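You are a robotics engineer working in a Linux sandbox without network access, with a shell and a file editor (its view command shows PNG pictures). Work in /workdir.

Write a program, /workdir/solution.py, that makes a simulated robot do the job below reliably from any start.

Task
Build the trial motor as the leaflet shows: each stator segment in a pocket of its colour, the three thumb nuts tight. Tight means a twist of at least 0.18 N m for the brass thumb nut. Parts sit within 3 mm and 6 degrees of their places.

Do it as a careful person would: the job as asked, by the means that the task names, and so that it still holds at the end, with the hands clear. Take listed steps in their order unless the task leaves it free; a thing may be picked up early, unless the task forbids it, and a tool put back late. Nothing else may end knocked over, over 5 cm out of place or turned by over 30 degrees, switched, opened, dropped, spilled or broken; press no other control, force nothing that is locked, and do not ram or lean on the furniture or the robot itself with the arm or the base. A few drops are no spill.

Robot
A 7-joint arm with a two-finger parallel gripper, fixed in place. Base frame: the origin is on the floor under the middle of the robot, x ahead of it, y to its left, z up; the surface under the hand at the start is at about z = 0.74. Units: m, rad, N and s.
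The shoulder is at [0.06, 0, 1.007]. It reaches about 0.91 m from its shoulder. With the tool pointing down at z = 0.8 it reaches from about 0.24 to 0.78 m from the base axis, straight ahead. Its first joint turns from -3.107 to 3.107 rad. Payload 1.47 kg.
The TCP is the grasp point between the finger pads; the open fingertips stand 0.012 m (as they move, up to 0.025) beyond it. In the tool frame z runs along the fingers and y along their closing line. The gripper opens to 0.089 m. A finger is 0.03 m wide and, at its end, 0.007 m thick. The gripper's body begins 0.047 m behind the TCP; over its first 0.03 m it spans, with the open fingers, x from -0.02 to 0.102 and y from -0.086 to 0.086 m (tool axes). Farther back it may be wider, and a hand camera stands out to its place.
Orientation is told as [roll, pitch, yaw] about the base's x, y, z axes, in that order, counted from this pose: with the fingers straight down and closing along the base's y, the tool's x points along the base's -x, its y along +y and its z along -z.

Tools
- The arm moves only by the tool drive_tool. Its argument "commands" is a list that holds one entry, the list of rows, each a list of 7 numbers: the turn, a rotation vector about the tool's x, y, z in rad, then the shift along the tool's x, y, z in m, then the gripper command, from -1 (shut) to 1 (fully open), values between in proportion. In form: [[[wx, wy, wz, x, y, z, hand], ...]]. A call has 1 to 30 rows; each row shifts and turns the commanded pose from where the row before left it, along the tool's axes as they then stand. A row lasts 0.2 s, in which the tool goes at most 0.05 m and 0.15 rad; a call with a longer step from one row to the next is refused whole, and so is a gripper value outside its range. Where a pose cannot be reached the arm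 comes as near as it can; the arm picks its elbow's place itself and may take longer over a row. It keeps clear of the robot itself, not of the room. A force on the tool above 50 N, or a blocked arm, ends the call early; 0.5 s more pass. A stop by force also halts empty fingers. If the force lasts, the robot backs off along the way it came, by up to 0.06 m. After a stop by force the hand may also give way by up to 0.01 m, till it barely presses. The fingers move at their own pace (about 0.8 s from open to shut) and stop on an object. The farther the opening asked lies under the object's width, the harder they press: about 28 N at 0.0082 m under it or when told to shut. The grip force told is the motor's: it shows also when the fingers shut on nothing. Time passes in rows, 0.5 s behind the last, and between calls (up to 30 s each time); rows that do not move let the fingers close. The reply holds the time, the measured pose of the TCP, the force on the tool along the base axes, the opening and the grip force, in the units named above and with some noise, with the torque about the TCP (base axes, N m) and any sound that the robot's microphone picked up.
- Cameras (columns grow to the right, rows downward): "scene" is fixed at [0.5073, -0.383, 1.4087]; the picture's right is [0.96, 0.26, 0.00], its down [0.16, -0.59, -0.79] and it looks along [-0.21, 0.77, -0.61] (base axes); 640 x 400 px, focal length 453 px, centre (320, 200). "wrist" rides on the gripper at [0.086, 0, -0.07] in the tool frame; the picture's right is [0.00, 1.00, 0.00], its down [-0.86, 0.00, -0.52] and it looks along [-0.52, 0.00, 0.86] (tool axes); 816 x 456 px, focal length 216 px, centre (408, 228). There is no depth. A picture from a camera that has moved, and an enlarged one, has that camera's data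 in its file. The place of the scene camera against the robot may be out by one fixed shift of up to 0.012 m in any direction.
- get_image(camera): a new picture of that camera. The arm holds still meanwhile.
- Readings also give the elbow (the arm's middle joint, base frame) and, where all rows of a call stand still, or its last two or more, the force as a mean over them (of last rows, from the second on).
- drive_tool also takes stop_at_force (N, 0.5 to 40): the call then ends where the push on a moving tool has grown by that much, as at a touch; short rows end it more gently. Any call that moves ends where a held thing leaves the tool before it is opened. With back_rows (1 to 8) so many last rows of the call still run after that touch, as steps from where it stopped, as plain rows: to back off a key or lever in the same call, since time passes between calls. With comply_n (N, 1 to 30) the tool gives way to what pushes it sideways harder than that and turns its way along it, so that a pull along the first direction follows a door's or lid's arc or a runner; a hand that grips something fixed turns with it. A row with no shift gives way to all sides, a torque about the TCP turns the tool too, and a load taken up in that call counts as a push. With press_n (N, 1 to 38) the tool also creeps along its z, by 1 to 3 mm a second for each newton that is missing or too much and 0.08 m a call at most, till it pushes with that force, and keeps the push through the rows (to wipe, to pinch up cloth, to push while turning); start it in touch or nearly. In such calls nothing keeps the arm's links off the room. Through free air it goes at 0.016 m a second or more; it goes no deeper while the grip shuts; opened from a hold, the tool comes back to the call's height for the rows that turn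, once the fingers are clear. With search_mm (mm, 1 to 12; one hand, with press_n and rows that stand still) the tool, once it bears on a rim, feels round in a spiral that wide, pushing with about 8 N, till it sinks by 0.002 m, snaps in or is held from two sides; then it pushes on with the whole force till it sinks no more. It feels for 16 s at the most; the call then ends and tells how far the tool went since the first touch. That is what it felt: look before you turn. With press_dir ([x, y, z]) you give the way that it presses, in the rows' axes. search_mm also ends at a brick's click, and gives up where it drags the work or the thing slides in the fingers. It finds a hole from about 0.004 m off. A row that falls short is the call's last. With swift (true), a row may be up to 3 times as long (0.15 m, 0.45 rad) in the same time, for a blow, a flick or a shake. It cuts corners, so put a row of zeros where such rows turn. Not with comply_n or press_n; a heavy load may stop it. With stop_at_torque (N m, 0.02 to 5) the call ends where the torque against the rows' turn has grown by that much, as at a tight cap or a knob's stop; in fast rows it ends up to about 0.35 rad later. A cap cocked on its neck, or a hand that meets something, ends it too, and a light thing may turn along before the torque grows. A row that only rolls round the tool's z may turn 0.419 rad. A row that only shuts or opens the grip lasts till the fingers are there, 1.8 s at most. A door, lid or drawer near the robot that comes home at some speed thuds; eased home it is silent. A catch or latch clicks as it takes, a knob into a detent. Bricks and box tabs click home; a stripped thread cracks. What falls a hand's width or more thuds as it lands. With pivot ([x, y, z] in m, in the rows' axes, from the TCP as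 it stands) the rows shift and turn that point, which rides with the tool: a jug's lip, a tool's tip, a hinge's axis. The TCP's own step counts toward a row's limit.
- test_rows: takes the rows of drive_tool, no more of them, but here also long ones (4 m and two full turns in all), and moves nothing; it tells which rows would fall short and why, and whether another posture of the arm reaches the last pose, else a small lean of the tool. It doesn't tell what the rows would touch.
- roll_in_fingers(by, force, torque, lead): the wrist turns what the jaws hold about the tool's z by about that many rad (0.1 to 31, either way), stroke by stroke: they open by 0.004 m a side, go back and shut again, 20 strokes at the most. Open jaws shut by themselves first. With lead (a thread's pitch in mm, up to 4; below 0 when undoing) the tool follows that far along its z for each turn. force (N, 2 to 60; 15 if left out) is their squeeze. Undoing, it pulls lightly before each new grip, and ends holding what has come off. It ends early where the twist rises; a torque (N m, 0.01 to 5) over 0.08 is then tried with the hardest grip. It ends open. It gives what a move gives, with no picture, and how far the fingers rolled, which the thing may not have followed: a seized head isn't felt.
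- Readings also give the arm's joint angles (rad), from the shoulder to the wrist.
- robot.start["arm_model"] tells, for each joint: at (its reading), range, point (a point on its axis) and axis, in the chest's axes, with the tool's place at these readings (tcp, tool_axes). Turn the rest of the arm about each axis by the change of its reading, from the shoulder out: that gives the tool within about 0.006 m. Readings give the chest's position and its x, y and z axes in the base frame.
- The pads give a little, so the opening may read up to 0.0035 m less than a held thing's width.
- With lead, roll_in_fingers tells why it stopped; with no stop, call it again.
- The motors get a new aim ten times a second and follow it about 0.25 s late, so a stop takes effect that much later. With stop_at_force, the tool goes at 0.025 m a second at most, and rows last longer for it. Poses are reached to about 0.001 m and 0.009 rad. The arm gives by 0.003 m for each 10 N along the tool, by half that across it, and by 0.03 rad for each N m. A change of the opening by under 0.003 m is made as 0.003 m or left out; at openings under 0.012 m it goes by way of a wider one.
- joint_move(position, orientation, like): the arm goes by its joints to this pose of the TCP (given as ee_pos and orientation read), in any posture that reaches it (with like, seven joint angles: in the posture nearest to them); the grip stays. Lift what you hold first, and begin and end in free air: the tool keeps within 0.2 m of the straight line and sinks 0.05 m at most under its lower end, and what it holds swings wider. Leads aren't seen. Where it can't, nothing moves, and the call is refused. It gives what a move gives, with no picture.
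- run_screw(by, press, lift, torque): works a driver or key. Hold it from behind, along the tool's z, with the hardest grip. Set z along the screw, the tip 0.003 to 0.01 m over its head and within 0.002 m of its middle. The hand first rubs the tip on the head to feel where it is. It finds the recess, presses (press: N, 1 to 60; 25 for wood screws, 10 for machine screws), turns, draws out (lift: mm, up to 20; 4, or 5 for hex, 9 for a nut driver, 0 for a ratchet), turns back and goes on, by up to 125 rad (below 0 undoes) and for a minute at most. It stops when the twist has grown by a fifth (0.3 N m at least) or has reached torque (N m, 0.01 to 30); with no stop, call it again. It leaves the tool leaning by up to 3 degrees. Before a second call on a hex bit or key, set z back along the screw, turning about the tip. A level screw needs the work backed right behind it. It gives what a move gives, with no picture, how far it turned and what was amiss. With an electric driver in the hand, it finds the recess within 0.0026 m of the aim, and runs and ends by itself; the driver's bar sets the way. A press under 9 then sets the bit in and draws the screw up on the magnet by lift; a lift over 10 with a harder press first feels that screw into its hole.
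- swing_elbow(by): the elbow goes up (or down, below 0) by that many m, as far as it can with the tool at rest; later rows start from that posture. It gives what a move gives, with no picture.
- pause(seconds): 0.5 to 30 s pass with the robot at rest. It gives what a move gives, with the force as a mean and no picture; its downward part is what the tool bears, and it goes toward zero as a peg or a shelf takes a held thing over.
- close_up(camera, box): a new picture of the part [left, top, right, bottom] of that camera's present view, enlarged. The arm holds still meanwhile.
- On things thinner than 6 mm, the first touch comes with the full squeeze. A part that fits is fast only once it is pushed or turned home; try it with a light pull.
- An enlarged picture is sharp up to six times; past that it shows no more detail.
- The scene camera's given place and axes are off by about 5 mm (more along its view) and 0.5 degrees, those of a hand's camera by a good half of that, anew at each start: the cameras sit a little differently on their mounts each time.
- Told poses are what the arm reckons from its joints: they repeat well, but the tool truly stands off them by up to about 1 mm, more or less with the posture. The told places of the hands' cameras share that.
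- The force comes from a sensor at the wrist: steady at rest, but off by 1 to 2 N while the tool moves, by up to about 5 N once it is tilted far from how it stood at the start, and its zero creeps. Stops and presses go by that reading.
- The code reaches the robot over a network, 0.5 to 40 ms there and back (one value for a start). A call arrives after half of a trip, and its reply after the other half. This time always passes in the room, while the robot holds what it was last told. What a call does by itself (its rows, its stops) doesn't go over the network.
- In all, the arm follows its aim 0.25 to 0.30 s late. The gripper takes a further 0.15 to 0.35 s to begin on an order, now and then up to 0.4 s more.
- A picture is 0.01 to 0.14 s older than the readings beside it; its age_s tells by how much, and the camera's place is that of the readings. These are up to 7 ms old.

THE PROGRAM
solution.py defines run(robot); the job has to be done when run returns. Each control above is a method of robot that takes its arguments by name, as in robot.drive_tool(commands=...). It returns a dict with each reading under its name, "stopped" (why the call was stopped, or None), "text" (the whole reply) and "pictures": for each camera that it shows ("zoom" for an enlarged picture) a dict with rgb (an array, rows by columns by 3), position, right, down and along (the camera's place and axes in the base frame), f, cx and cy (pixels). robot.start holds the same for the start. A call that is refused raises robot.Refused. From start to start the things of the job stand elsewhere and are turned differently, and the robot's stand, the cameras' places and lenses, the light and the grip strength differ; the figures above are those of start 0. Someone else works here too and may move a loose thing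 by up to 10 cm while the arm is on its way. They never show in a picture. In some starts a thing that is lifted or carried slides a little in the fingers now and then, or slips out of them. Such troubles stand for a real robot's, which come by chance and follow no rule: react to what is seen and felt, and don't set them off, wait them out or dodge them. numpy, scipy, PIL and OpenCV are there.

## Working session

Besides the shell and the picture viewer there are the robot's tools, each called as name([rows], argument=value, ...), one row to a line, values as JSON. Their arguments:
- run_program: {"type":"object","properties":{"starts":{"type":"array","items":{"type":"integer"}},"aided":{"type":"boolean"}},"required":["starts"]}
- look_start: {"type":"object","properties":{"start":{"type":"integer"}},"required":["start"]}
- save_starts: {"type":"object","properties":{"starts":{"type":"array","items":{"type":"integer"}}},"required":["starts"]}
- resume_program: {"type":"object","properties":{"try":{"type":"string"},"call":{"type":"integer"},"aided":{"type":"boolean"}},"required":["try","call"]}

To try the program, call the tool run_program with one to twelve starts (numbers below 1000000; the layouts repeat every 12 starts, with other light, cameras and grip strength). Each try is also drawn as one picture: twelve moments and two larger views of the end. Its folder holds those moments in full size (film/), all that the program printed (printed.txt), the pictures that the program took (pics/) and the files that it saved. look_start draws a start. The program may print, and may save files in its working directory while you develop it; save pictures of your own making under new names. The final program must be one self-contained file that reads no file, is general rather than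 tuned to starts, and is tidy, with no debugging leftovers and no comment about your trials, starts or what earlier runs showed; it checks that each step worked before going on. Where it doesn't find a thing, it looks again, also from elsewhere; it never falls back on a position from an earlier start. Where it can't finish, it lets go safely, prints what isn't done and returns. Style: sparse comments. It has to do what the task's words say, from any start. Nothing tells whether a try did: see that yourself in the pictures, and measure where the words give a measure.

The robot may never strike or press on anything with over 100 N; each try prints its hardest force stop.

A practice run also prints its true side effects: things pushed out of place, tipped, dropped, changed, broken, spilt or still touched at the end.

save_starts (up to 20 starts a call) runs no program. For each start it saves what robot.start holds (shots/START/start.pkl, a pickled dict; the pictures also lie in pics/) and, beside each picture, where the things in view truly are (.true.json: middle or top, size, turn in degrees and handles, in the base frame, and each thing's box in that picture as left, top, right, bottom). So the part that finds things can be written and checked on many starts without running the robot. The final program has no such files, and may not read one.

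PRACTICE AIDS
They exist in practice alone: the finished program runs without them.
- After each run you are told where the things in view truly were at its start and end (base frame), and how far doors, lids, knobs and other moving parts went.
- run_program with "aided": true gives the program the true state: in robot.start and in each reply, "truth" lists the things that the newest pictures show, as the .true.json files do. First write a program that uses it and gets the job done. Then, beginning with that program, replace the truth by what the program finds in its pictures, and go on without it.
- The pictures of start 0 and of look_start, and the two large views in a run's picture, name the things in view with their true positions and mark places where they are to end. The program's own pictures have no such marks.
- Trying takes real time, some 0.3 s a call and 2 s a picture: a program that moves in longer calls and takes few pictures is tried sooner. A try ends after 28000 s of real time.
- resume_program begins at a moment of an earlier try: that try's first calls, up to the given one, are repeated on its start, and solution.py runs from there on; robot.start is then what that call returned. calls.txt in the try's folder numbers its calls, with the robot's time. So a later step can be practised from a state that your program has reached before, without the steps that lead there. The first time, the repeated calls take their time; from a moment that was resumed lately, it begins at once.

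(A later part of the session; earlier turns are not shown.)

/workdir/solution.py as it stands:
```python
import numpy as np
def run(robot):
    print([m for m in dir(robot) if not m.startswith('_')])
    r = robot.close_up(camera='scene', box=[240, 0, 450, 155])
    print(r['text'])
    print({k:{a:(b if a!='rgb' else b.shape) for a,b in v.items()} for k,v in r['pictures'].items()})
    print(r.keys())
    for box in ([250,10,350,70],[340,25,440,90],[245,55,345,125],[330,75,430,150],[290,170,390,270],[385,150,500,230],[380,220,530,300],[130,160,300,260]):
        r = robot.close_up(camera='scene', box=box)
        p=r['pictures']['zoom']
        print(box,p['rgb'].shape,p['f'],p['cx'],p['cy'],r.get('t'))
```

```bash
cd /workdir; ls -R runs/002_start10; cat runs/002_start10/calls.txt; python3 -c "
import cv2,glob,numpy as np
f=sorted(glob.glob('runs/002_start10/pics/*zoom*.png'));print(f)
ims=[cv2.imread(x) for x in f]
cv2.imwrite('v/a.png',np.vstack([np.hstack(ims[1:3]),np.hstack(ims[3:5])]))
cv2.imwrite('v/b.png',np.vstack([np.hstack(ims[5:7]),np.hstack(ims[7:9])]))
"
```

```text
runs/002_start10:
calls.txt
film
film.png
pics
printed.txt
solution.py

runs/002_start10/film:
00_0s.png
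01_0s.png
02_0s.png
03_0s.png
04_0s.png
05_0s.png
06_0s.png
07_0s.png
08_0s.png
09_0s.png
10_0s.png
11_0s.png

runs/002_start10/pics:
000_scene.json
000_scene.png
000_wrist.json
000_wrist.png
001_zoom.json
001_zoom.png
002_zoom.json
002_zoom.png
003_zoom.json
003_zoom.png
004_zoom.json
004_zoom.png
005_zoom.json
005_zoom.png
006_zoom.json
006_zoom.png
007_zoom.json
007_zoom.png
008_zoom.json
008_zoom.png
009_zoom.json
009_zoom.png
1 0.0 s close_up
2 0.1 s close_up
3 0.1 s close_up
4 0.1 s close_up
5 0.1 s close_up
6 0.2 s close_up
7 0.2 s close_up
8 0.2 s close_up
9 0.2 s close_up
['runs/002_start10/pics/001_zoom.png', 'runs/002_start10/pics/002_zoom.png', 'runs/002_start10/pics/003_zoom.png', 'runs/002_start10/pics/004_zoom.png', 'runs/002_start10/pics/005_zoom.png', 'runs/002_start10/pics/006_zoom.png', 'runs/002_start10/pics/007_zoom.png', 'runs/002_start10/pics/008_zoom.png', 'runs/002_start10/pics/009_zoom.png']
```

View /workdir/v/a.png

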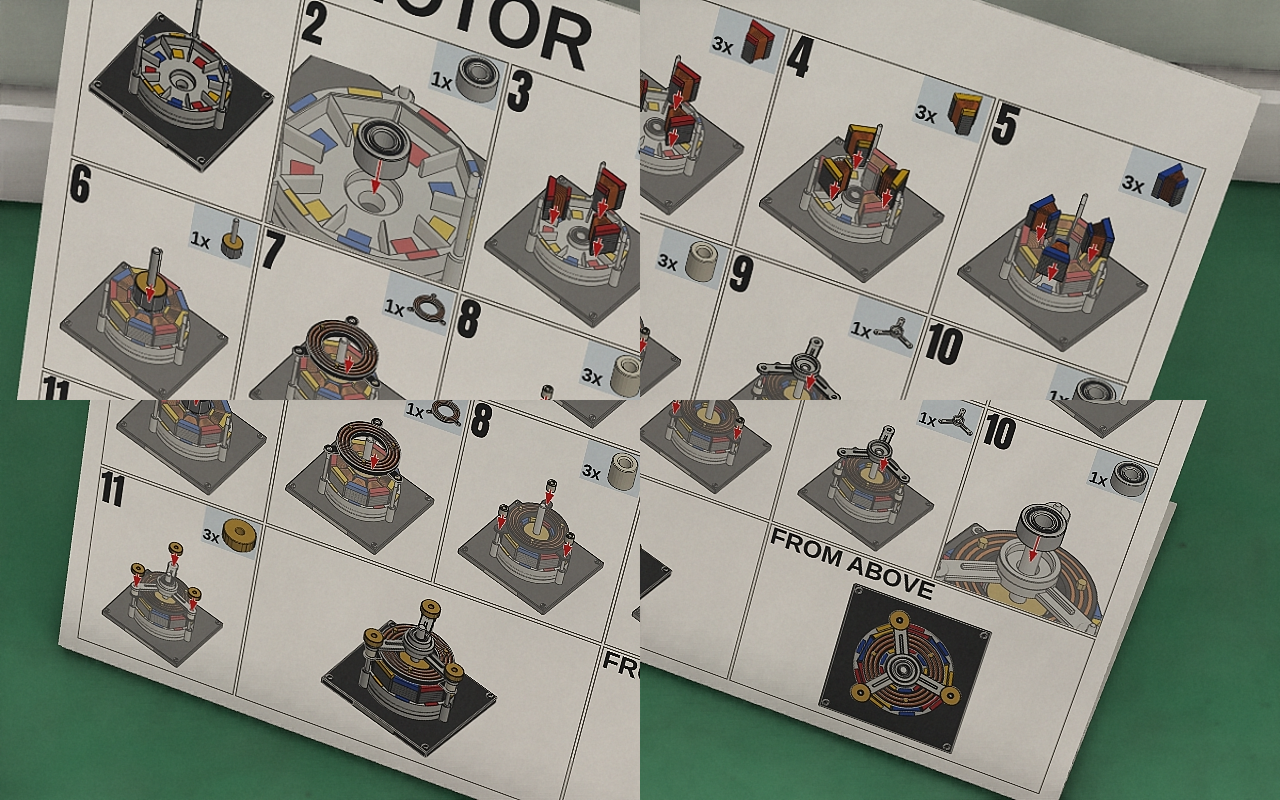

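View /workdir/v/b.png

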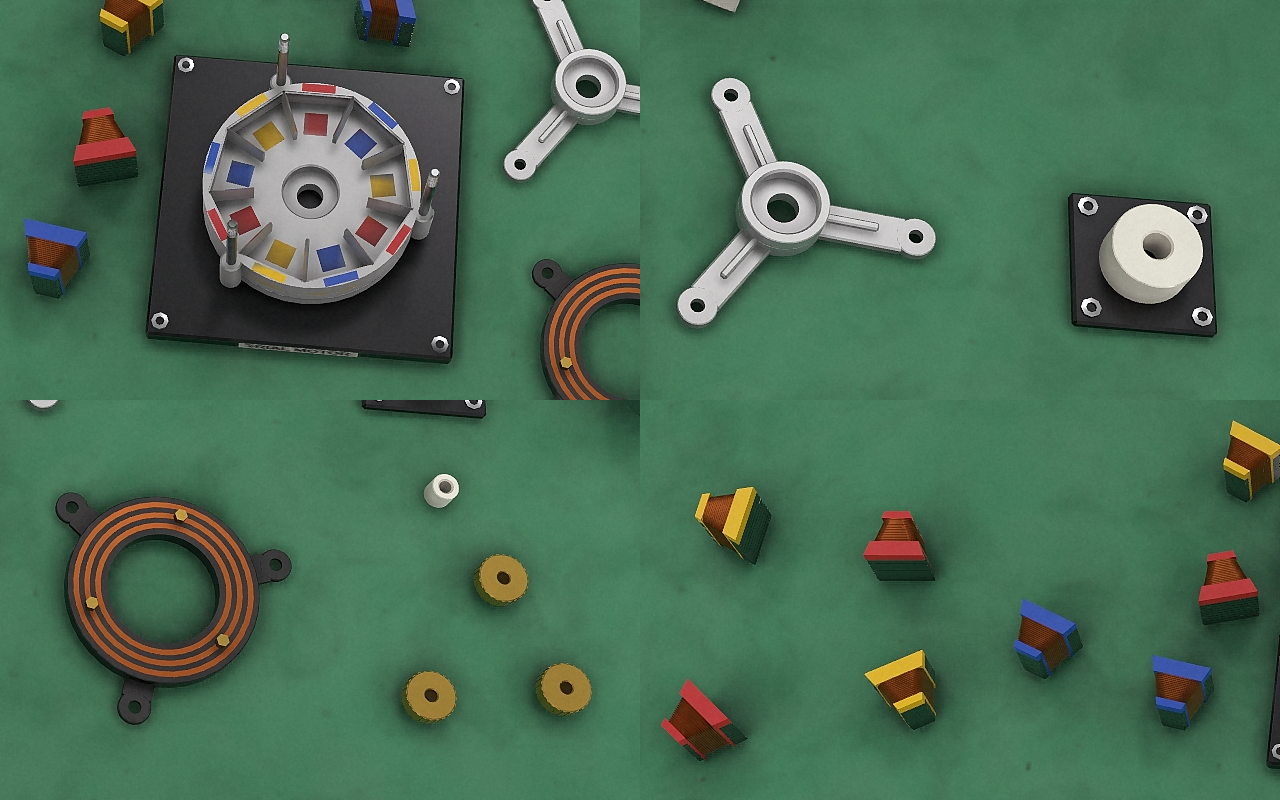

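```bash
cd /workdir; mkdir -p dev; cat > dev/base0.py <<'EOF'
import numpy as np, time
from scipy.spatial.transform import Rotation as Rot
R0=np.diag([-1.,1,-1])
def Rz(a): return Rot.from_rotvec([0,0,a]).as_matrix()
def Ry(a): return Rot.from_rotvec([0,a,0]).as_matrix()
def Rx(a): return Rot.from_rotvec([a,0,0]).as_matrix()
def ori(yaw,pitch=0,roll=0): return Rz(yaw)@Ry(pitch)@Rx(roll)@R0
class Arm:
    def __init__(s,robot):
        s.r=robot; s.g=1.0; s.take(robot.start)
    def take(s,d):
        s.d=d; s.p=np.array(d['ee_pos'],float); s.R=Rot.from_euler('xyz',d['orientation']).as_matrix()@R0
        return d
    def rows(s,p,R,step=.045,astep=.14):
        rv=Rot.from_matrix(s.R.T@R).as_rotvec(); dp=np.array(p)-s.p
        n=int(max(1,np.ceil(np.linalg.norm(dp)/step),np.ceil(np.linalg.norm(rv)/astep)))
        out=[];Rc=s.R
        for i in range(n):
            out.append([*map(float,rv/n),*map(float,Rc.T@dp/n),s.g]); Rc=Rc@Rot.from_rotvec(rv/n).as_matrix()
        return out
    def go(s,p,R=None,step=.045,astep=.14,v=True,**k):
        R=s.R if R is None else R
        rows=s.rows(p,R,step,astep)
        t=time.time()
        for i in range(0,len(rows),30):
            d=s.take(s.r.drive_tool(commands=[rows[i:i+30]],**k))
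        if v: print('go',np.round(p,4),'err',np.round((s.p-p)*1e3,1),np.round(Rot.from_matrix(s.R@R.T).as_rotvec(),4),d['stopped'],list(d.get('pictures',{})),'F',d['wrist_force'],'q',d['joint angles'],'%.1fs'%(time.time()-t))
        return d
    def grip(s,g,n=1):
        s.g=g; return s.take(s.r.drive_tool(commands=[[[0,0,0,0,0,0,g]]*n]))
    def zoom_at(s,P,z=6,cam=None):
        C=s.p+s.R@np.array([.086,0,-.07]); ax=s.R@np.array([[0,1,0],[-.856,0,-.517],[-.517,0,.856]]).T
        q=ax.T@(np.array(P)-C); u=408+215.6*q[0]/q[2]; v=228+215.6*q[1]/q[2]
        w,h=408/z,228/z
        u=np.clip(u,w,816-w); v=np.clip(v,h,456-h)
        return s.r.close_up(camera='wrist',box=[int(u-w),int(v-h),int(u+w),int(v+h)])['pictures']['zoom']
EOF
cat > dev/e1.py <<'EOF'
def run(robot):
    a=Arm(robot)
    H=np.array([.449,.449,.78])
    d=a.go([.35,.35,1.0],ori(.785)); print(d['text']); print(d.keys())
    a.go([.35,.35,1.0],ori(.785))
    a.go([.449,.449,.95],ori(.785))
    t=time.time(); d=robot.get_image(camera='wrist'); print(d['text'],d.keys(),time.time()-t)
    t=time.time(); a.zoom_at(H,2.5); print(time.time()-t)
    a.go([.449+.06,.449+.06,.92],ori(.785))
    a.zoom_at(H,1.5)
    a.go([.449,.449,.95],ori(.785+1.57))
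    a.zoom_at(H,2.5)
    a.go([.449,.449,.95],ori(.785))
    a.go([.449,.449,.95],ori(.785-1.57))
    a.zoom_at(H,2.5)
    a.go([.449,.449,.95],ori(.785-2.8))
    a.zoom_at(H,2.5)
    for g in (0.5,0,-.5,-1):
        d=a.grip(g); print(g,d['gripper_width'],d['gripper_force'],d['t'])
        robot.get_image(camera='wrist')
EOF
cat dev/base0.py dev/e1.py > solution.py
```

```text
(no output)
```

run_program(starts=[10])

```text
start 10: the program ran to its end; ended at 22 s after 22 calls; force stops 0; side effects: none; picture: runs/003_start10/film.png
truly, at the start (base frame, m): trial motor housing middle [0.449, 0.449, 0.794], turned -45.0 degrees; red stator segment middle [0.232, 0.708, 0.762], turned 140.0 degrees; yellow stator segment middle [0.178, 0.624, 0.762], turned -15.0 degrees; blue stator segment middle [0.306, 0.516, 0.762], turned -53.0 degrees; red stator segment middle [0.374, 0.553, 0.762], turned 150.0 degrees; yellow stator segment middle [0.158, 0.792, 0.762], turned -141.0 degrees; blue stator segment middle [0.564, 0.513, 0.762], turned -120.0 degrees; red stator segment middle [0.067, 0.689, 0.762], turned -83.0 degrees; yellow stator segment middle [0.438, 0.611, 0.762], turned -70.0 degrees; blue stator segment middle [0.262, 0.598, 0.762], turned -66.0 degrees; motor bearing middle [0.14, 0.501, 0.748], turned 81.0 degrees; motor bearing middle [0.263, 0.381, 0.748], turned -53.0 degrees; magnet rotor middle [0.83, 0.162, 0.799], turned -123.0 degrees; terminal ring middle [0.531, 0.247, 0.749], turned -137.0 degrees; three-armed end shield middle [0.644, 0.393, 0.749], turned -42.0 degrees; white spacer middle [0.735, -0.012, 0.748], turned 59.0 degrees
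truly, at the end (base frame, m): trial motor housing middle [0.449, 0.449, 0.794], turned -45.0 degrees; red stator segment middle [0.232, 0.708, 0.762], turned 140.0 degrees; yellow stator segment middle [0.178, 0.624, 0.762], turned -15.0 degrees; blue stator segment middle [0.306, 0.516, 0.762], turned -53.0 degrees; red stator segment middle [0.374, 0.553, 0.762], turned 150.0 degrees; yellow stator segment middle [0.158, 0.792, 0.762], turned -141.0 degrees; blue stator segment middle [0.564, 0.513, 0.762], turned -120.0 degrees; red stator segment middle [0.067, 0.689, 0.762], turned -83.0 degrees; yellow stator segment middle [0.438, 0.611, 0.762], turned -70.0 degrees; blue stator segment middle [0.262, 0.598, 0.762], turned -66.0 degrees; motor bearing middle [0.14, 0.501, 0.748], turned 81.0 degrees; motor bearing middle [0.263, 0.381, 0.748], turned -53.0 degrees; magnet rotor middle [0.83, 0.162, 0.799], turned -123.0 degrees; terminal ring middle [0.531, 0.247, 0.749], turned -137.0 degrees; three-armed end shield middle [0.644, 0.393, 0.749], turned -42.0 degrees; white spacer middle [0.735, -0.012, 0.748], turned 59.0 degrees
go [0.35 0.35 1.  ] err [ 1.3 -0.8  0.4] [ 0.005   0.0021 -0.001 ] None [] F [0.2, 0.4, 0.0] q [1.335, -0.08, -0.447, 2.025, -0.033, 1.187, -3.023] 1.1s
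t: 2.2
ee_pos: [0.3513, 0.3492, 1.0004]
orientation: [0.005, -0.002, 0.784]
wrist_force: [0.2, 0.4, 0.0]
ft_torque: [-0.07, 0.01, 0.0]
gripper_width: 0.0888
gripper_force: 0.2
joint angles: [1.335, -0.08, -0.447, 2.025, -0.033, 1.187, -3.023]
elbow: [0.088, 0.0181, 1.303]
joints allow a turn about the tool's z of: [6.109, 0.0]
chest position: [0.0001, 0.0, 1.0069]
chest axes: [[1.0, 0.0, -0.0001], [0.0, 1.0, -0.0001], [0.0001, 0.0001, 1.0]]
dict_keys(['stopped', 'text', 't', 'ee_pos', 'orientation', 'wrist_force', 'ft_torque', 'gripper_width', 'gripper_force', 'joint angles', 'elbow', "joints allow a turn about the tool's z of", 'chest position', 'chest axes', 'pictures'])
go [0.35 0.35 1.  ] err [-0.8  0.7 -0.4] [-0.     -0.0028 -0.001 ] None [] F [-0.1, 0.0, 0.1] q [1.339, -0.079, -0.442, 2.026, -0.038, 1.185, -3.012] 0.4s
go [0.449 0.449 0.95 ] err [ 0.1 -0.5 -0.1] [-0.0057  0.     -0.001 ] None [] F [0.1, 0.2, 0.3] q [0.824, 0.436, 0.042, 1.51, -0.023, 1.199, -3.056] 0.8s
taken dict_keys(['stopped', 'text', 'taken', 'pictures']) 0.6986992359161377
0.5021517276763916
go [0.509 0.509 0.92 ] err [-0.7  0.4  0.1] [-0.0035 -0.0007  0.001 ] None [] F [-0.1, -0.1, -0.1] q [0.826, 0.831, 0.047, 0.958, -0.04, 1.354, -3.06] 0.9s
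go [0.449 0.449 0.95 ] err [ 40.3  40.4 -22.1] [ 2.000e-03  5.000e-04 -1.083e+00] None [] F [0.0, 0.0, 0.1] q [0.223, 1.4, 1.824, 1.105, -1.527, 1.871, -3.056] 1.2s
go [0.449 0.449 0.95 ] err [ 1.2  0.3 -0.1] [ 0.0049 -0.0007 -0.005 ] None [] F [0.6, -0.2, 0.1] q [0.033, 1.403, 1.894, 1.415, -1.447, 1.908, -2.424] 0.7s
go [0.449 0.449 0.95 ] err [-0.7  0.   0.1] [-0.0035  0.0007  0.005 ] None [] F [-0.1, 0.1, 0.1] q [0.024, 1.353, 1.841, 1.412, -1.389, 1.871, -0.867] 1.9s
go [0.449 0.449 0.95 ] err [-0.1  0.   0.7] [-0.0037  0.004   0.001 ] None [] F [-0.1, 0.1, 0.0] q [0.012, 1.304, 1.789, 1.41, -1.33, 1.826, 0.356] 1.2s
0.5 0.0668 0.1 18.1
0 0.0441 0.0 19.5
-0.5 0.0221 0.0 21.1
-1 0.0 22.0 22.3
```

```bash
cd /workdir; ls runs/*/pics | tail -40
```

```text
003_zoom.json
003_zoom.png
004_zoom.json
004_zoom.png
005_zoom.json
005_zoom.png
006_zoom.json
006_zoom.png
007_zoom.json
007_zoom.png
008_zoom.json
008_zoom.png
009_zoom.json
009_zoom.png

runs/003_start10/pics:
000_scene.json
000_scene.png
000_wrist.json
000_wrist.png
004_wrist.json
004_wrist.png
005_zoom.json
005_zoom.png
008_zoom.json
008_zoom.png
010_zoom.json
010_zoom.png
014_zoom.json
014_zoom.png
016_zoom.json
016_zoom.png
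018_wrist.json
018_wrist.png
021_wrist.json
021_wrist.png
023_wrist.json
023_wrist.png
025_wrist.json
025_wrist.png
```

```bash
cd /workdir; cat > dev/mont.py <<'EOF'
import sys,cv2,numpy as np
def mont(files,out,cols=2,w=None):
    ims=[cv2.imread(f) if isinstance(f,str) else f for f in files]
    if w: ims=[cv2.resize(i,(w,int(i.shape[0]*w/i.shape[1])),interpolation=cv2.INTER_AREA) for i in ims]
    H=max(i.shape[0] for i in ims);W=max(i.shape[1] for i in ims)
    rows=(len(ims)+cols-1)//cols
    M=np.zeros((rows*H,cols*W,3),np.uint8)
    for k,i in enumerate(ims):
        M[k//cols*H:k//cols*H+i.shape[0],k%cols*W:k%cols*W+i.shape[1]]=i
        if isinstance(files[k],str): cv2.putText(M,files[k].split('/')[-1][:-4],(k%cols*W+3,k//cols*H+14),0,.45,(255,255,255),1)
    cv2.imwrite(out,M)
if __name__=='__main__':
    mont(sys.argv[4:],sys.argv[1],int(sys.argv[2]),int(sys.argv[3]) or None)
EOF
P=runs/003_start10/pics; python3 dev/mont.py v/a.png 2 0 $P/004_wrist.png $P/005_zoom.png $P/008_zoom.png $P/014_zoom.png $P/021_wrist.png $P/025_wrist.png; cat runs/003_start10/calls.txt
```

```text
1 2.2 s drive_tool
2 3.0 s drive_tool
3 4.5 s drive_tool
4 4.5 s get_image
5 4.6 s close_up
6 6.6 s drive_tool
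7 6.6 s close_up
8 9.0 s drive_tool
9 9.1 s close_up
10 10.4 s drive_tool
11 14.2 s drive_tool
12 14.3 s close_up
13 16.6 s drive_tool
14 16.7 s close_up
15 18.1 s drive_tool
16 18.1 s get_image
17 19.5 s drive_tool
18 19.5 s get_image
19 21.1 s drive_tool
20 21.1 s get_image
21 22.3 s drive_tool
22 22.3 s get_image
```

View /workdir/v/a.png

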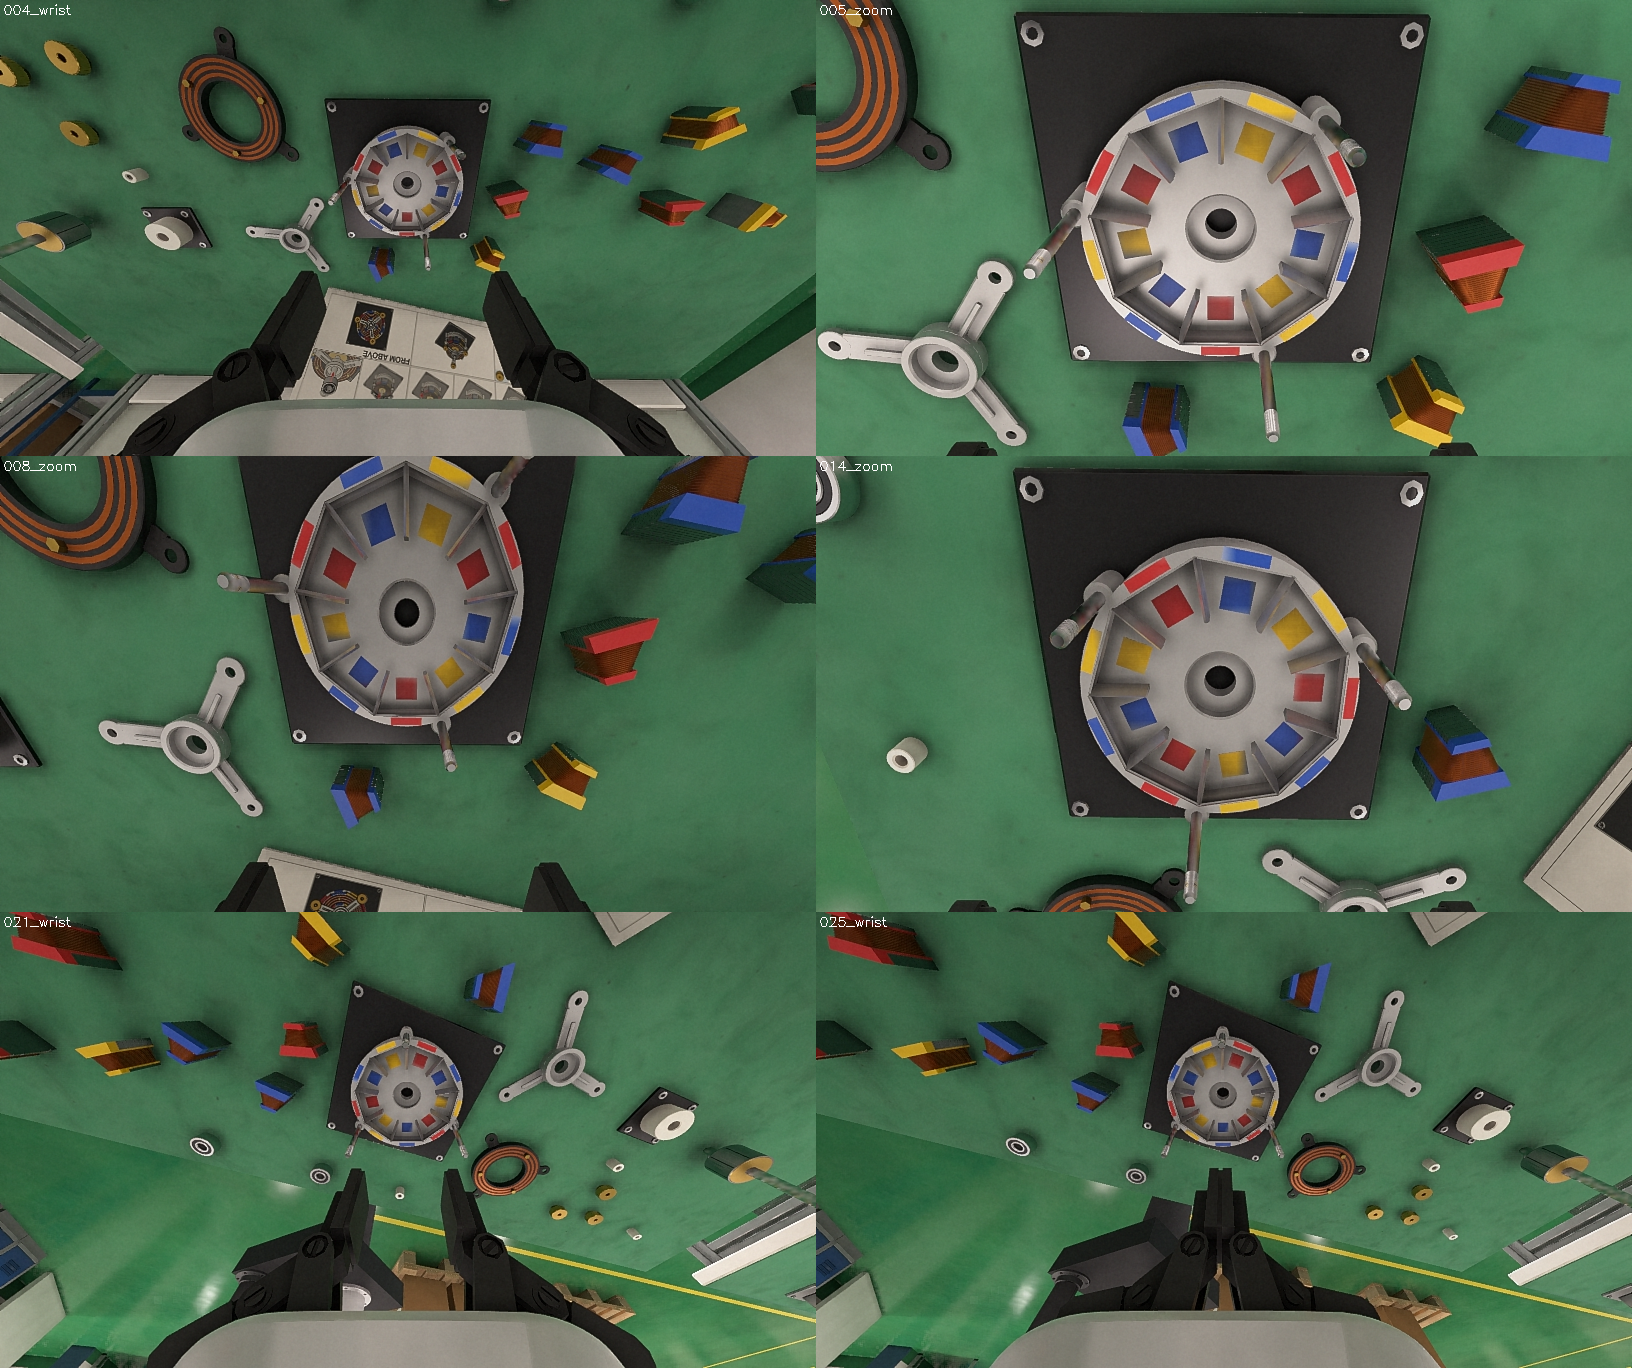

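```bash
cd /workdir; cat >> dev/base0.py <<'EOF'
    def view(s,P,rel,h,ahead=0.0,z=3,pitch=0):
        """camera h above P and 'ahead' behind it; rel = yaw - azimuth"""
        P=np.array(P,float); az=np.arctan2(P[1],P[0]-.06); yaw=az+rel
        R=ori(yaw,pitch)
        C=P+np.array([-ahead*np.cos(yaw),-ahead*np.sin(yaw),h])
        s.travel(C-R@np.array([.086,0,-.07]),R,rel)
        return s.zoom_at(P,z)
    def travel(s,p,R,rel):
        q=s.d['joint angles']; cur=-np.pi-q[6]
        up=max(s.p[2],p[2],.93)
        if np.linalg.norm((p-s.p)[:2])>.02 or abs(rel-cur)>.2:
            if s.p[2]<up-.005: s.go([s.p[0],s.p[1],up],v=False)
            n=int(abs(rel-cur)/2.0)+1; p0=s.p.copy()
            for i in range(1,n):
                pm=p0+(np.array([p[0],p[1],up])-p0)*i/n
                s.go(pm,ori(np.arctan2(pm[1],pm[0]-.06)+cur+(rel-cur)*i/n),v=False)
            s.go([p[0],p[1],up],R,v=False)
        s.go(p,R)
EOF
cat > dev/e2.py <<'EOF'
def run(robot):
    a=Arm(robot)
    H=np.array([.449,.449,.77])
    for rel,ah in ((-.9,0),(-2.2,0),(-3.14,0),(-4.1,0),(-5.4,0),(-5.4,.1),(-4.2,.12),(-2.1,.12),(-.9,.1)):
        a.view(H,rel,.23,ah,1.8 if ah==0 else 2.2)
    a.view(H,-.9,.20,.2,2.5)
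    a.zoom_at(H+[0,0,.05],5)
    print('precision')
    p=a.p.copy();R=a.R.copy()
    for k in range(3):
        d=a.take(robot.drive_tool(commands=[[[0,0,0,0,0,0,1]]]));print(np.round((a.p-p)*1e3,1),d['orientation'],d['t'])
    for k in range(8):
        d=a.take(robot.drive_tool(commands=[[[0,0,0,0.0004,0,0,1]]]));print(np.round(R.T@(a.p-p)*1e3,1),d['orientation'],d['t'],d['joint angles'])
    for k in range(8):
        d=a.take(robot.drive_tool(commands=[[[0,0,0,-0.0004,0,0,1]]]));print(np.round(R.T@(a.p-p)*1e3,1),d['orientation'],d['t'])
    for k in range(6):
        d=a.take(robot.drive_tool(commands=[[[0,0,0,0,0.0004,0,1]]]));print(np.round(R.T@(a.p-p)*1e3,1),d['orientation'],d['t'])
    for k in range(5): a.go(p,R)
    for P,zz,rel in (([.374,.553,.784],4,-2),([.263,.381,.756],5,-2),([.531,.247,.752],1.5,-2),([.644,.393,.752],1.5,-5)):
        a.view(P,rel,.2,0,zz)
        a.view(P,rel,.15 if P[2]<.78 else .14,.2,zz*1.5 if zz<4 else 6)
EOF
cat dev/base0.py dev/e2.py > solution.py
```

```text
(no output)
```

run_program(starts=[10])

```text
start 10: the program ran to its end; ended at 90 s after 94 calls; force stops 0; side effects: none; picture: runs/004_start10/film.png
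truly, at the start (base frame, m): trial motor housing middle [0.449, 0.449, 0.794], turned -45.0 degrees; red stator segment middle [0.232, 0.708, 0.762], turned 140.0 degrees; yellow stator segment middle [0.178, 0.624, 0.762], turned -15.0 degrees; blue stator segment middle [0.306, 0.516, 0.762], turned -53.0 degrees; red stator segment middle [0.374, 0.553, 0.762], turned 150.0 degrees; yellow stator segment middle [0.158, 0.792, 0.762], turned -141.0 degrees; blue stator segment middle [0.564, 0.513, 0.762], turned -120.0 degrees; red stator segment middle [0.067, 0.689, 0.762], turned -83.0 degrees; yellow stator segment middle [0.438, 0.611, 0.762], turned -70.0 degrees; blue stator segment middle [0.262, 0.598, 0.762], turned -66.0 degrees; motor bearing middle [0.14, 0.501, 0.748], turned 81.0 degrees; motor bearing middle [0.263, 0.381, 0.748], turned -53.0 degrees; magnet rotor middle [0.83, 0.162, 0.799], turned -123.0 degrees; terminal ring middle [0.531, 0.247, 0.749], turned -137.0 degrees; three-armed end shield middle [0.644, 0.393, 0.749], turned -42.0 degrees; white spacer middle [0.735, -0.012, 0.748], turned 59.0 degrees
truly, at the end (base frame, m): trial motor housing middle [0.449, 0.449, 0.794], turned -45.0 degrees; red stator segment middle [0.232, 0.708, 0.762], turned 140.0 degrees; yellow stator segment middle [0.178, 0.624, 0.762], turned -15.0 degrees; blue stator segment middle [0.306, 0.516, 0.762], turned -53.0 degrees; red stator segment middle [0.374, 0.553, 0.762], turned 150.0 degrees; yellow stator segment middle [0.158, 0.792, 0.762], turned -141.0 degrees; blue stator segment middle [0.564, 0.513, 0.762], turned -120.0 degrees; red stator segment middle [0.067, 0.689, 0.762], turned -83.0 degrees; yellow stator segment middle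 [0.438, 0.611, 0.762], turned -70.0 degrees; blue stator segment middle [0.262, 0.598, 0.762], turned -66.0 degrees; motor bearing middle [0.14, 0.501, 0.748], turned 81.0 degrees; motor bearing middle [0.263, 0.381, 0.748], turned -53.0 degrees; magnet rotor middle [0.83, 0.162, 0.799], turned -123.0 degrees; terminal ring middle [0.531, 0.247, 0.749], turned -137.0 degrees; three-armed end shield middle [0.644, 0.393, 0.749], turned -42.0 degrees; white spacer middle [0.735, -0.012, 0.748], turned 59.0 degrees
2.5
[ 1.3 -0.7  0.2] [-0.002, 0.002, -0.04] 43.3
[ 1.5 -0.7  0.2] [-0.002, 0.002, -0.04] 44.0
[ 1.5 -0.7  0.2] [-0.002, 0.002, -0.04] 44.8
[ 1.5 -0.7  0.2] [-0.002, 0.002, -0.04] 45.6
[ 0.1 -0.3  0.1] [-0.002, 0.002, -0.04] 46.4
[ 0.2 -0.3  0. ] [-0.002, 0.002, -0.04] 47.2
[ 0.2 -0.3  0. ] [-0.002, 0.002, -0.04] 47.9
[-0.5  0.4  0.1] [-0.002, 0.002, -0.04] 48.7
[-0.4  0.4 -0. ] [-0.002, 0.002, -0.04] 49.5
[0.2 1.2 0.1] [-0.002, 0.002, -0.04] 50.3
[0.  1.1 0.1] [-0.002, 0.002, -0.04] 51.1
[-0.4  1.8  0.2] [-0.002, 0.002, -0.04] 51.8
go [0.3351 0.455  0.9004] err [-0.2  0.2  0. ] [0. 0. 0.] None [] F [-0.1, 0.1, -0.2] q [0.998, 0.271, 0.033, 1.895, -0.01, 0.977, -2.066] 0.5s
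go [0.3351 0.455  0.9004] err [0.  0.1 0. ] [0. 0. 0.] None [] F [-0.1, 0.1, -0.1] q [0.998, 0.271, 0.033, 1.895, -0.01, 0.977, -2.066] 0.4s
go [0.3351 0.455  0.9004] err [ 0.   0.1 -0.1] [0. 0. 0.] None [] F [0.0, 0.1, -0.1] q [0.998, 0.271, 0.033, 1.895, -0.01, 0.977, -2.066] 0.4s
go [0.3351 0.455  0.9004] err [-0.1  0.1  0. ] [0. 0. 0.] None [] F [-0.1, 0.0, -0.1] q [0.998, 0.271, 0.033, 1.895, -0.01, 0.977, -2.066] 0.5s
go [0.3351 0.455  0.9004] err [0. 0. 0.] [0. 0. 0.] None [] F [0.0, 0.0, -0.1] q [0.998, 0.271, 0.033, 1.895, -0.01, 0.977, -2.066] 0.4s
go [0.4243 0.4833 0.914 ] err [0.1 0.  0.3] [ 0.0017 -0.0074  0.0066] None [] F [0.0, 0.2, 0.0] q [0.99, 0.497, -0.079, 1.524, 0.035, 1.117, -1.299] 0.4s
go [0.3073 0.6454 0.854 ] err [-0.7 -0.1 -0.7] [ 0.0003  0.0064 -0.0044] None [] F [0.3, 0.2, -0.2] q [1.215, 0.932, -0.021, 0.974, 0.024, 1.239, -0.998] 0.6s
go [0.3152 0.3126 0.886 ] err [0.4 0.6 0.4] [-0.0042  0.0056  0.0008] None [] F [0.0, 0.2, -0.2] q [1.025, -0.101, -0.136, 2.4, -0.017, 0.85, -1.325] 0.5s
go [0.1938 0.4716 0.836 ] err [-0.4 -0.8 -1. ] [ 0.004   0.003  -0.0012] None [] F [0.1, -0.3, -0.4] q [1.265, 0.244, 0.03, 2.145, -0.005, 0.749, -0.925] 0.6s
go [0.5356 0.1611 0.882 ] err [-0.1 -0.6  0.7] [-0.0068 -0.0034 -0.005 ] None [] F [0.1, 0.1, 0.2] q [0.766, 0.223, -0.461, 2.046, 0.117, 0.897, -1.375] 0.4s
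go [0.5249 0.3608 0.832 ] err [ 0.1 -0.1  0.2] [0.002  0.0001 0.004 ] None [] F [0.3, 0.3, 0.0] q [0.899, 0.559, -0.283, 1.7, 0.192, 0.909, -1.091] 0.7s
go [0.6182 0.475  0.882 ] err [-19.5 -22.8  42.5] [-0.0025 -0.0017  0.5795] None [] F [0.1, 0.2, -0.1] q [0.799, 1.147, -0.476, 0.419, 0.428, 1.618, 1.297] 0.6s
go [0.6782 0.2843 0.832 ] err [ 0.2 -1.6 -0.2] [-0.0026 -0.005   0.0025] None [] F [0.0, 0.4, 0.1] q [0.75, 0.967, -0.572, 1.1, 0.494, 1.203, 1.471] 0.6s
```

```bash
cd /workdir; head -25 runs/004_start10/printed.txt | cut -c1-220; P=runs/004_start10/pics; ls $P/*zoom.png | wc -l; python3 dev/mont.py v/a.png 2 0 $(ls $P/*zoom.png | sed -n '1p;6p;10p;11p'); python3 dev/mont.py v/b.png 2 0 $(ls $P/*zoom.png | tail -8)
```

```text
go [0.5349 0.4453 0.93  ] err [-0.   0.8  0. ] [ 0.0001  0.002  -0.0039] None [] F [-0.1, 0.1, -0.1] q [0.857, 0.688, -0.164, 1.18, 0.11, 1.283, -2.396] 0.8s
go [0.4684 0.3652 0.93  ] err [-0.6 -0.2  0.1] [0.     0.     0.0041] None [] F [0.1, 0.2, 0.0] q [1.091, 0.311, -0.407, 1.78, 0.138, 1.079, -1.166] 0.4s
go [0.3928 0.3839 0.93  ] err [-0.4  0.6  0. ] [-0.0056 -0.0004  0.0001] None [] F [0.1, 0.1, 0.1] q [1.342, 0.187, -0.513, 1.948, 0.103, 1.037, -0.075] 0.5s
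go [0.3634 0.4577 0.93  ] err [-0.1  0.7  0.4] [-0.0015  0.0052  0.0019] None [] F [-0.1, 0.1, 0.0] q [1.484, 0.347, -0.572, 1.761, 0.213, 1.098, 0.939] 0.4s
go [0.4345 0.5338 0.93  ] err [ 0.6  0.1 -0.3] [-0.0015 -0.0033  0.0049] None [] F [-0.1, 0.1, 0.0] q [1.354, 0.78, -0.665, 1.162, 0.459, 1.342, 2.131] 0.5s
go [0.4514 0.4352 0.93  ] err [ 1.  -0.7  1.6] [-0.0076  0.0028 -0.0041] None [] F [0.0, 0.2, 0.2] q [1.447, 0.546, -0.782, 1.569, 0.398, 1.203, 1.993] 0.4s
go [0.4823 0.4422 0.93  ] err [0.6 0.2 0.1] [0.0035 0.0023 0.0039] None [] F [-0.1, 0.2, 0.0] q [1.215, 0.576, -0.552, 1.442, 0.316, 1.211, 0.82] 0.5s
go [0.4381 0.4812 0.93  ] err [ 0.6 -0.1 -0.2] [-0.0038  0.0019 -0.0019] None [] F [0.0, 0.1, 0.1] q [1.026, 0.525, -0.161, 1.438, 0.086, 1.19, -1.044] 0.4s
go [0.435  0.4496 0.93  ] err [ 0.6 -0.2 -0.1] [-0.0039  0.0032 -0.0039] None [] F [0.1, 0.3, 0.0] q [0.866, 0.422, 0.012, 1.588, -0.005, 1.136, -2.217] 0.4s
go [0.3351 0.4539 0.9   ] err [-0.   1.1  0.4] [-0.0019  0.0021  0.0031] None [] F [0.0, 0.3, 0.2] q [0.998, 0.271, 0.03, 1.895, -0.009, 0.977, -2.068] 0.4s
precision
[ 0.  -0.4 -0.3] [-0.002, 0.002, -0.04] 33.1
[ 0.1 -0.4 -0.3] [-0.002, 0.002, -0.04] 33.9
[ 0.1 -0.4 -0.2] [-0.002, 0.002, -0.04] 34.7
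[-0.1 -0.4  0.2] [-0.002, 0.002, -0.04] 35.5 [0.998, 0.271, 0.03, 1.895, -0.009, 0.977, -2.068]
[0.7 0.3 0.1] [-0.002, 0.002, -0.04] 36.2 [1.0, 0.271, 0.03, 1.895, -0.009, 0.977, -2.066]
[ 1.6 -0.5  0.1] [-0.002, 0.002, -0.04] 37.0 [1.0, 0.269, 0.031, 1.901, -0.009, 0.976, -2.066]
[ 1.5 -0.5  0.1] [-0.002, 0.002, -0.04] 37.8 [1.0, 0.269, 0.031, 1.899, -0.009, 0.976, -2.066]
[ 1.6 -0.5  0.1] [-0.002, 0.002, -0.04] 38.6 [1.0, 0.269, 0.031, 1.899, -0.009, 0.976, -2.066]
[ 2.1 -0.1 -0.1] [-0.002, 0.002, -0.04] 39.4 [1.002, 0.269, 0.031, 1.899, -0.01, 0.976, -2.065]
[ 2.9 -0.5  0.1] [-0.002, 0.002, -0.04] 40.1 [1.002, 0.265, 0.031, 1.904, -0.01, 0.976, -2.063]
[ 2.8 -0.5  0. ] [-0.002, 0.002, -0.04] 40.9 [1.002, 0.265, 0.031, 1.902, -0.01, 0.976, -2.063]
[ 2.8 -0.5  0.1] [-0.002, 0.002, -0.04] 41.7
[ 2.8 -0.5  0. ] [-0.002, 0.002, -0.04] 42.5
[ 1.3 -0.7  0.2] [-0.002, 0.002, -0.04] 43.3
19
```

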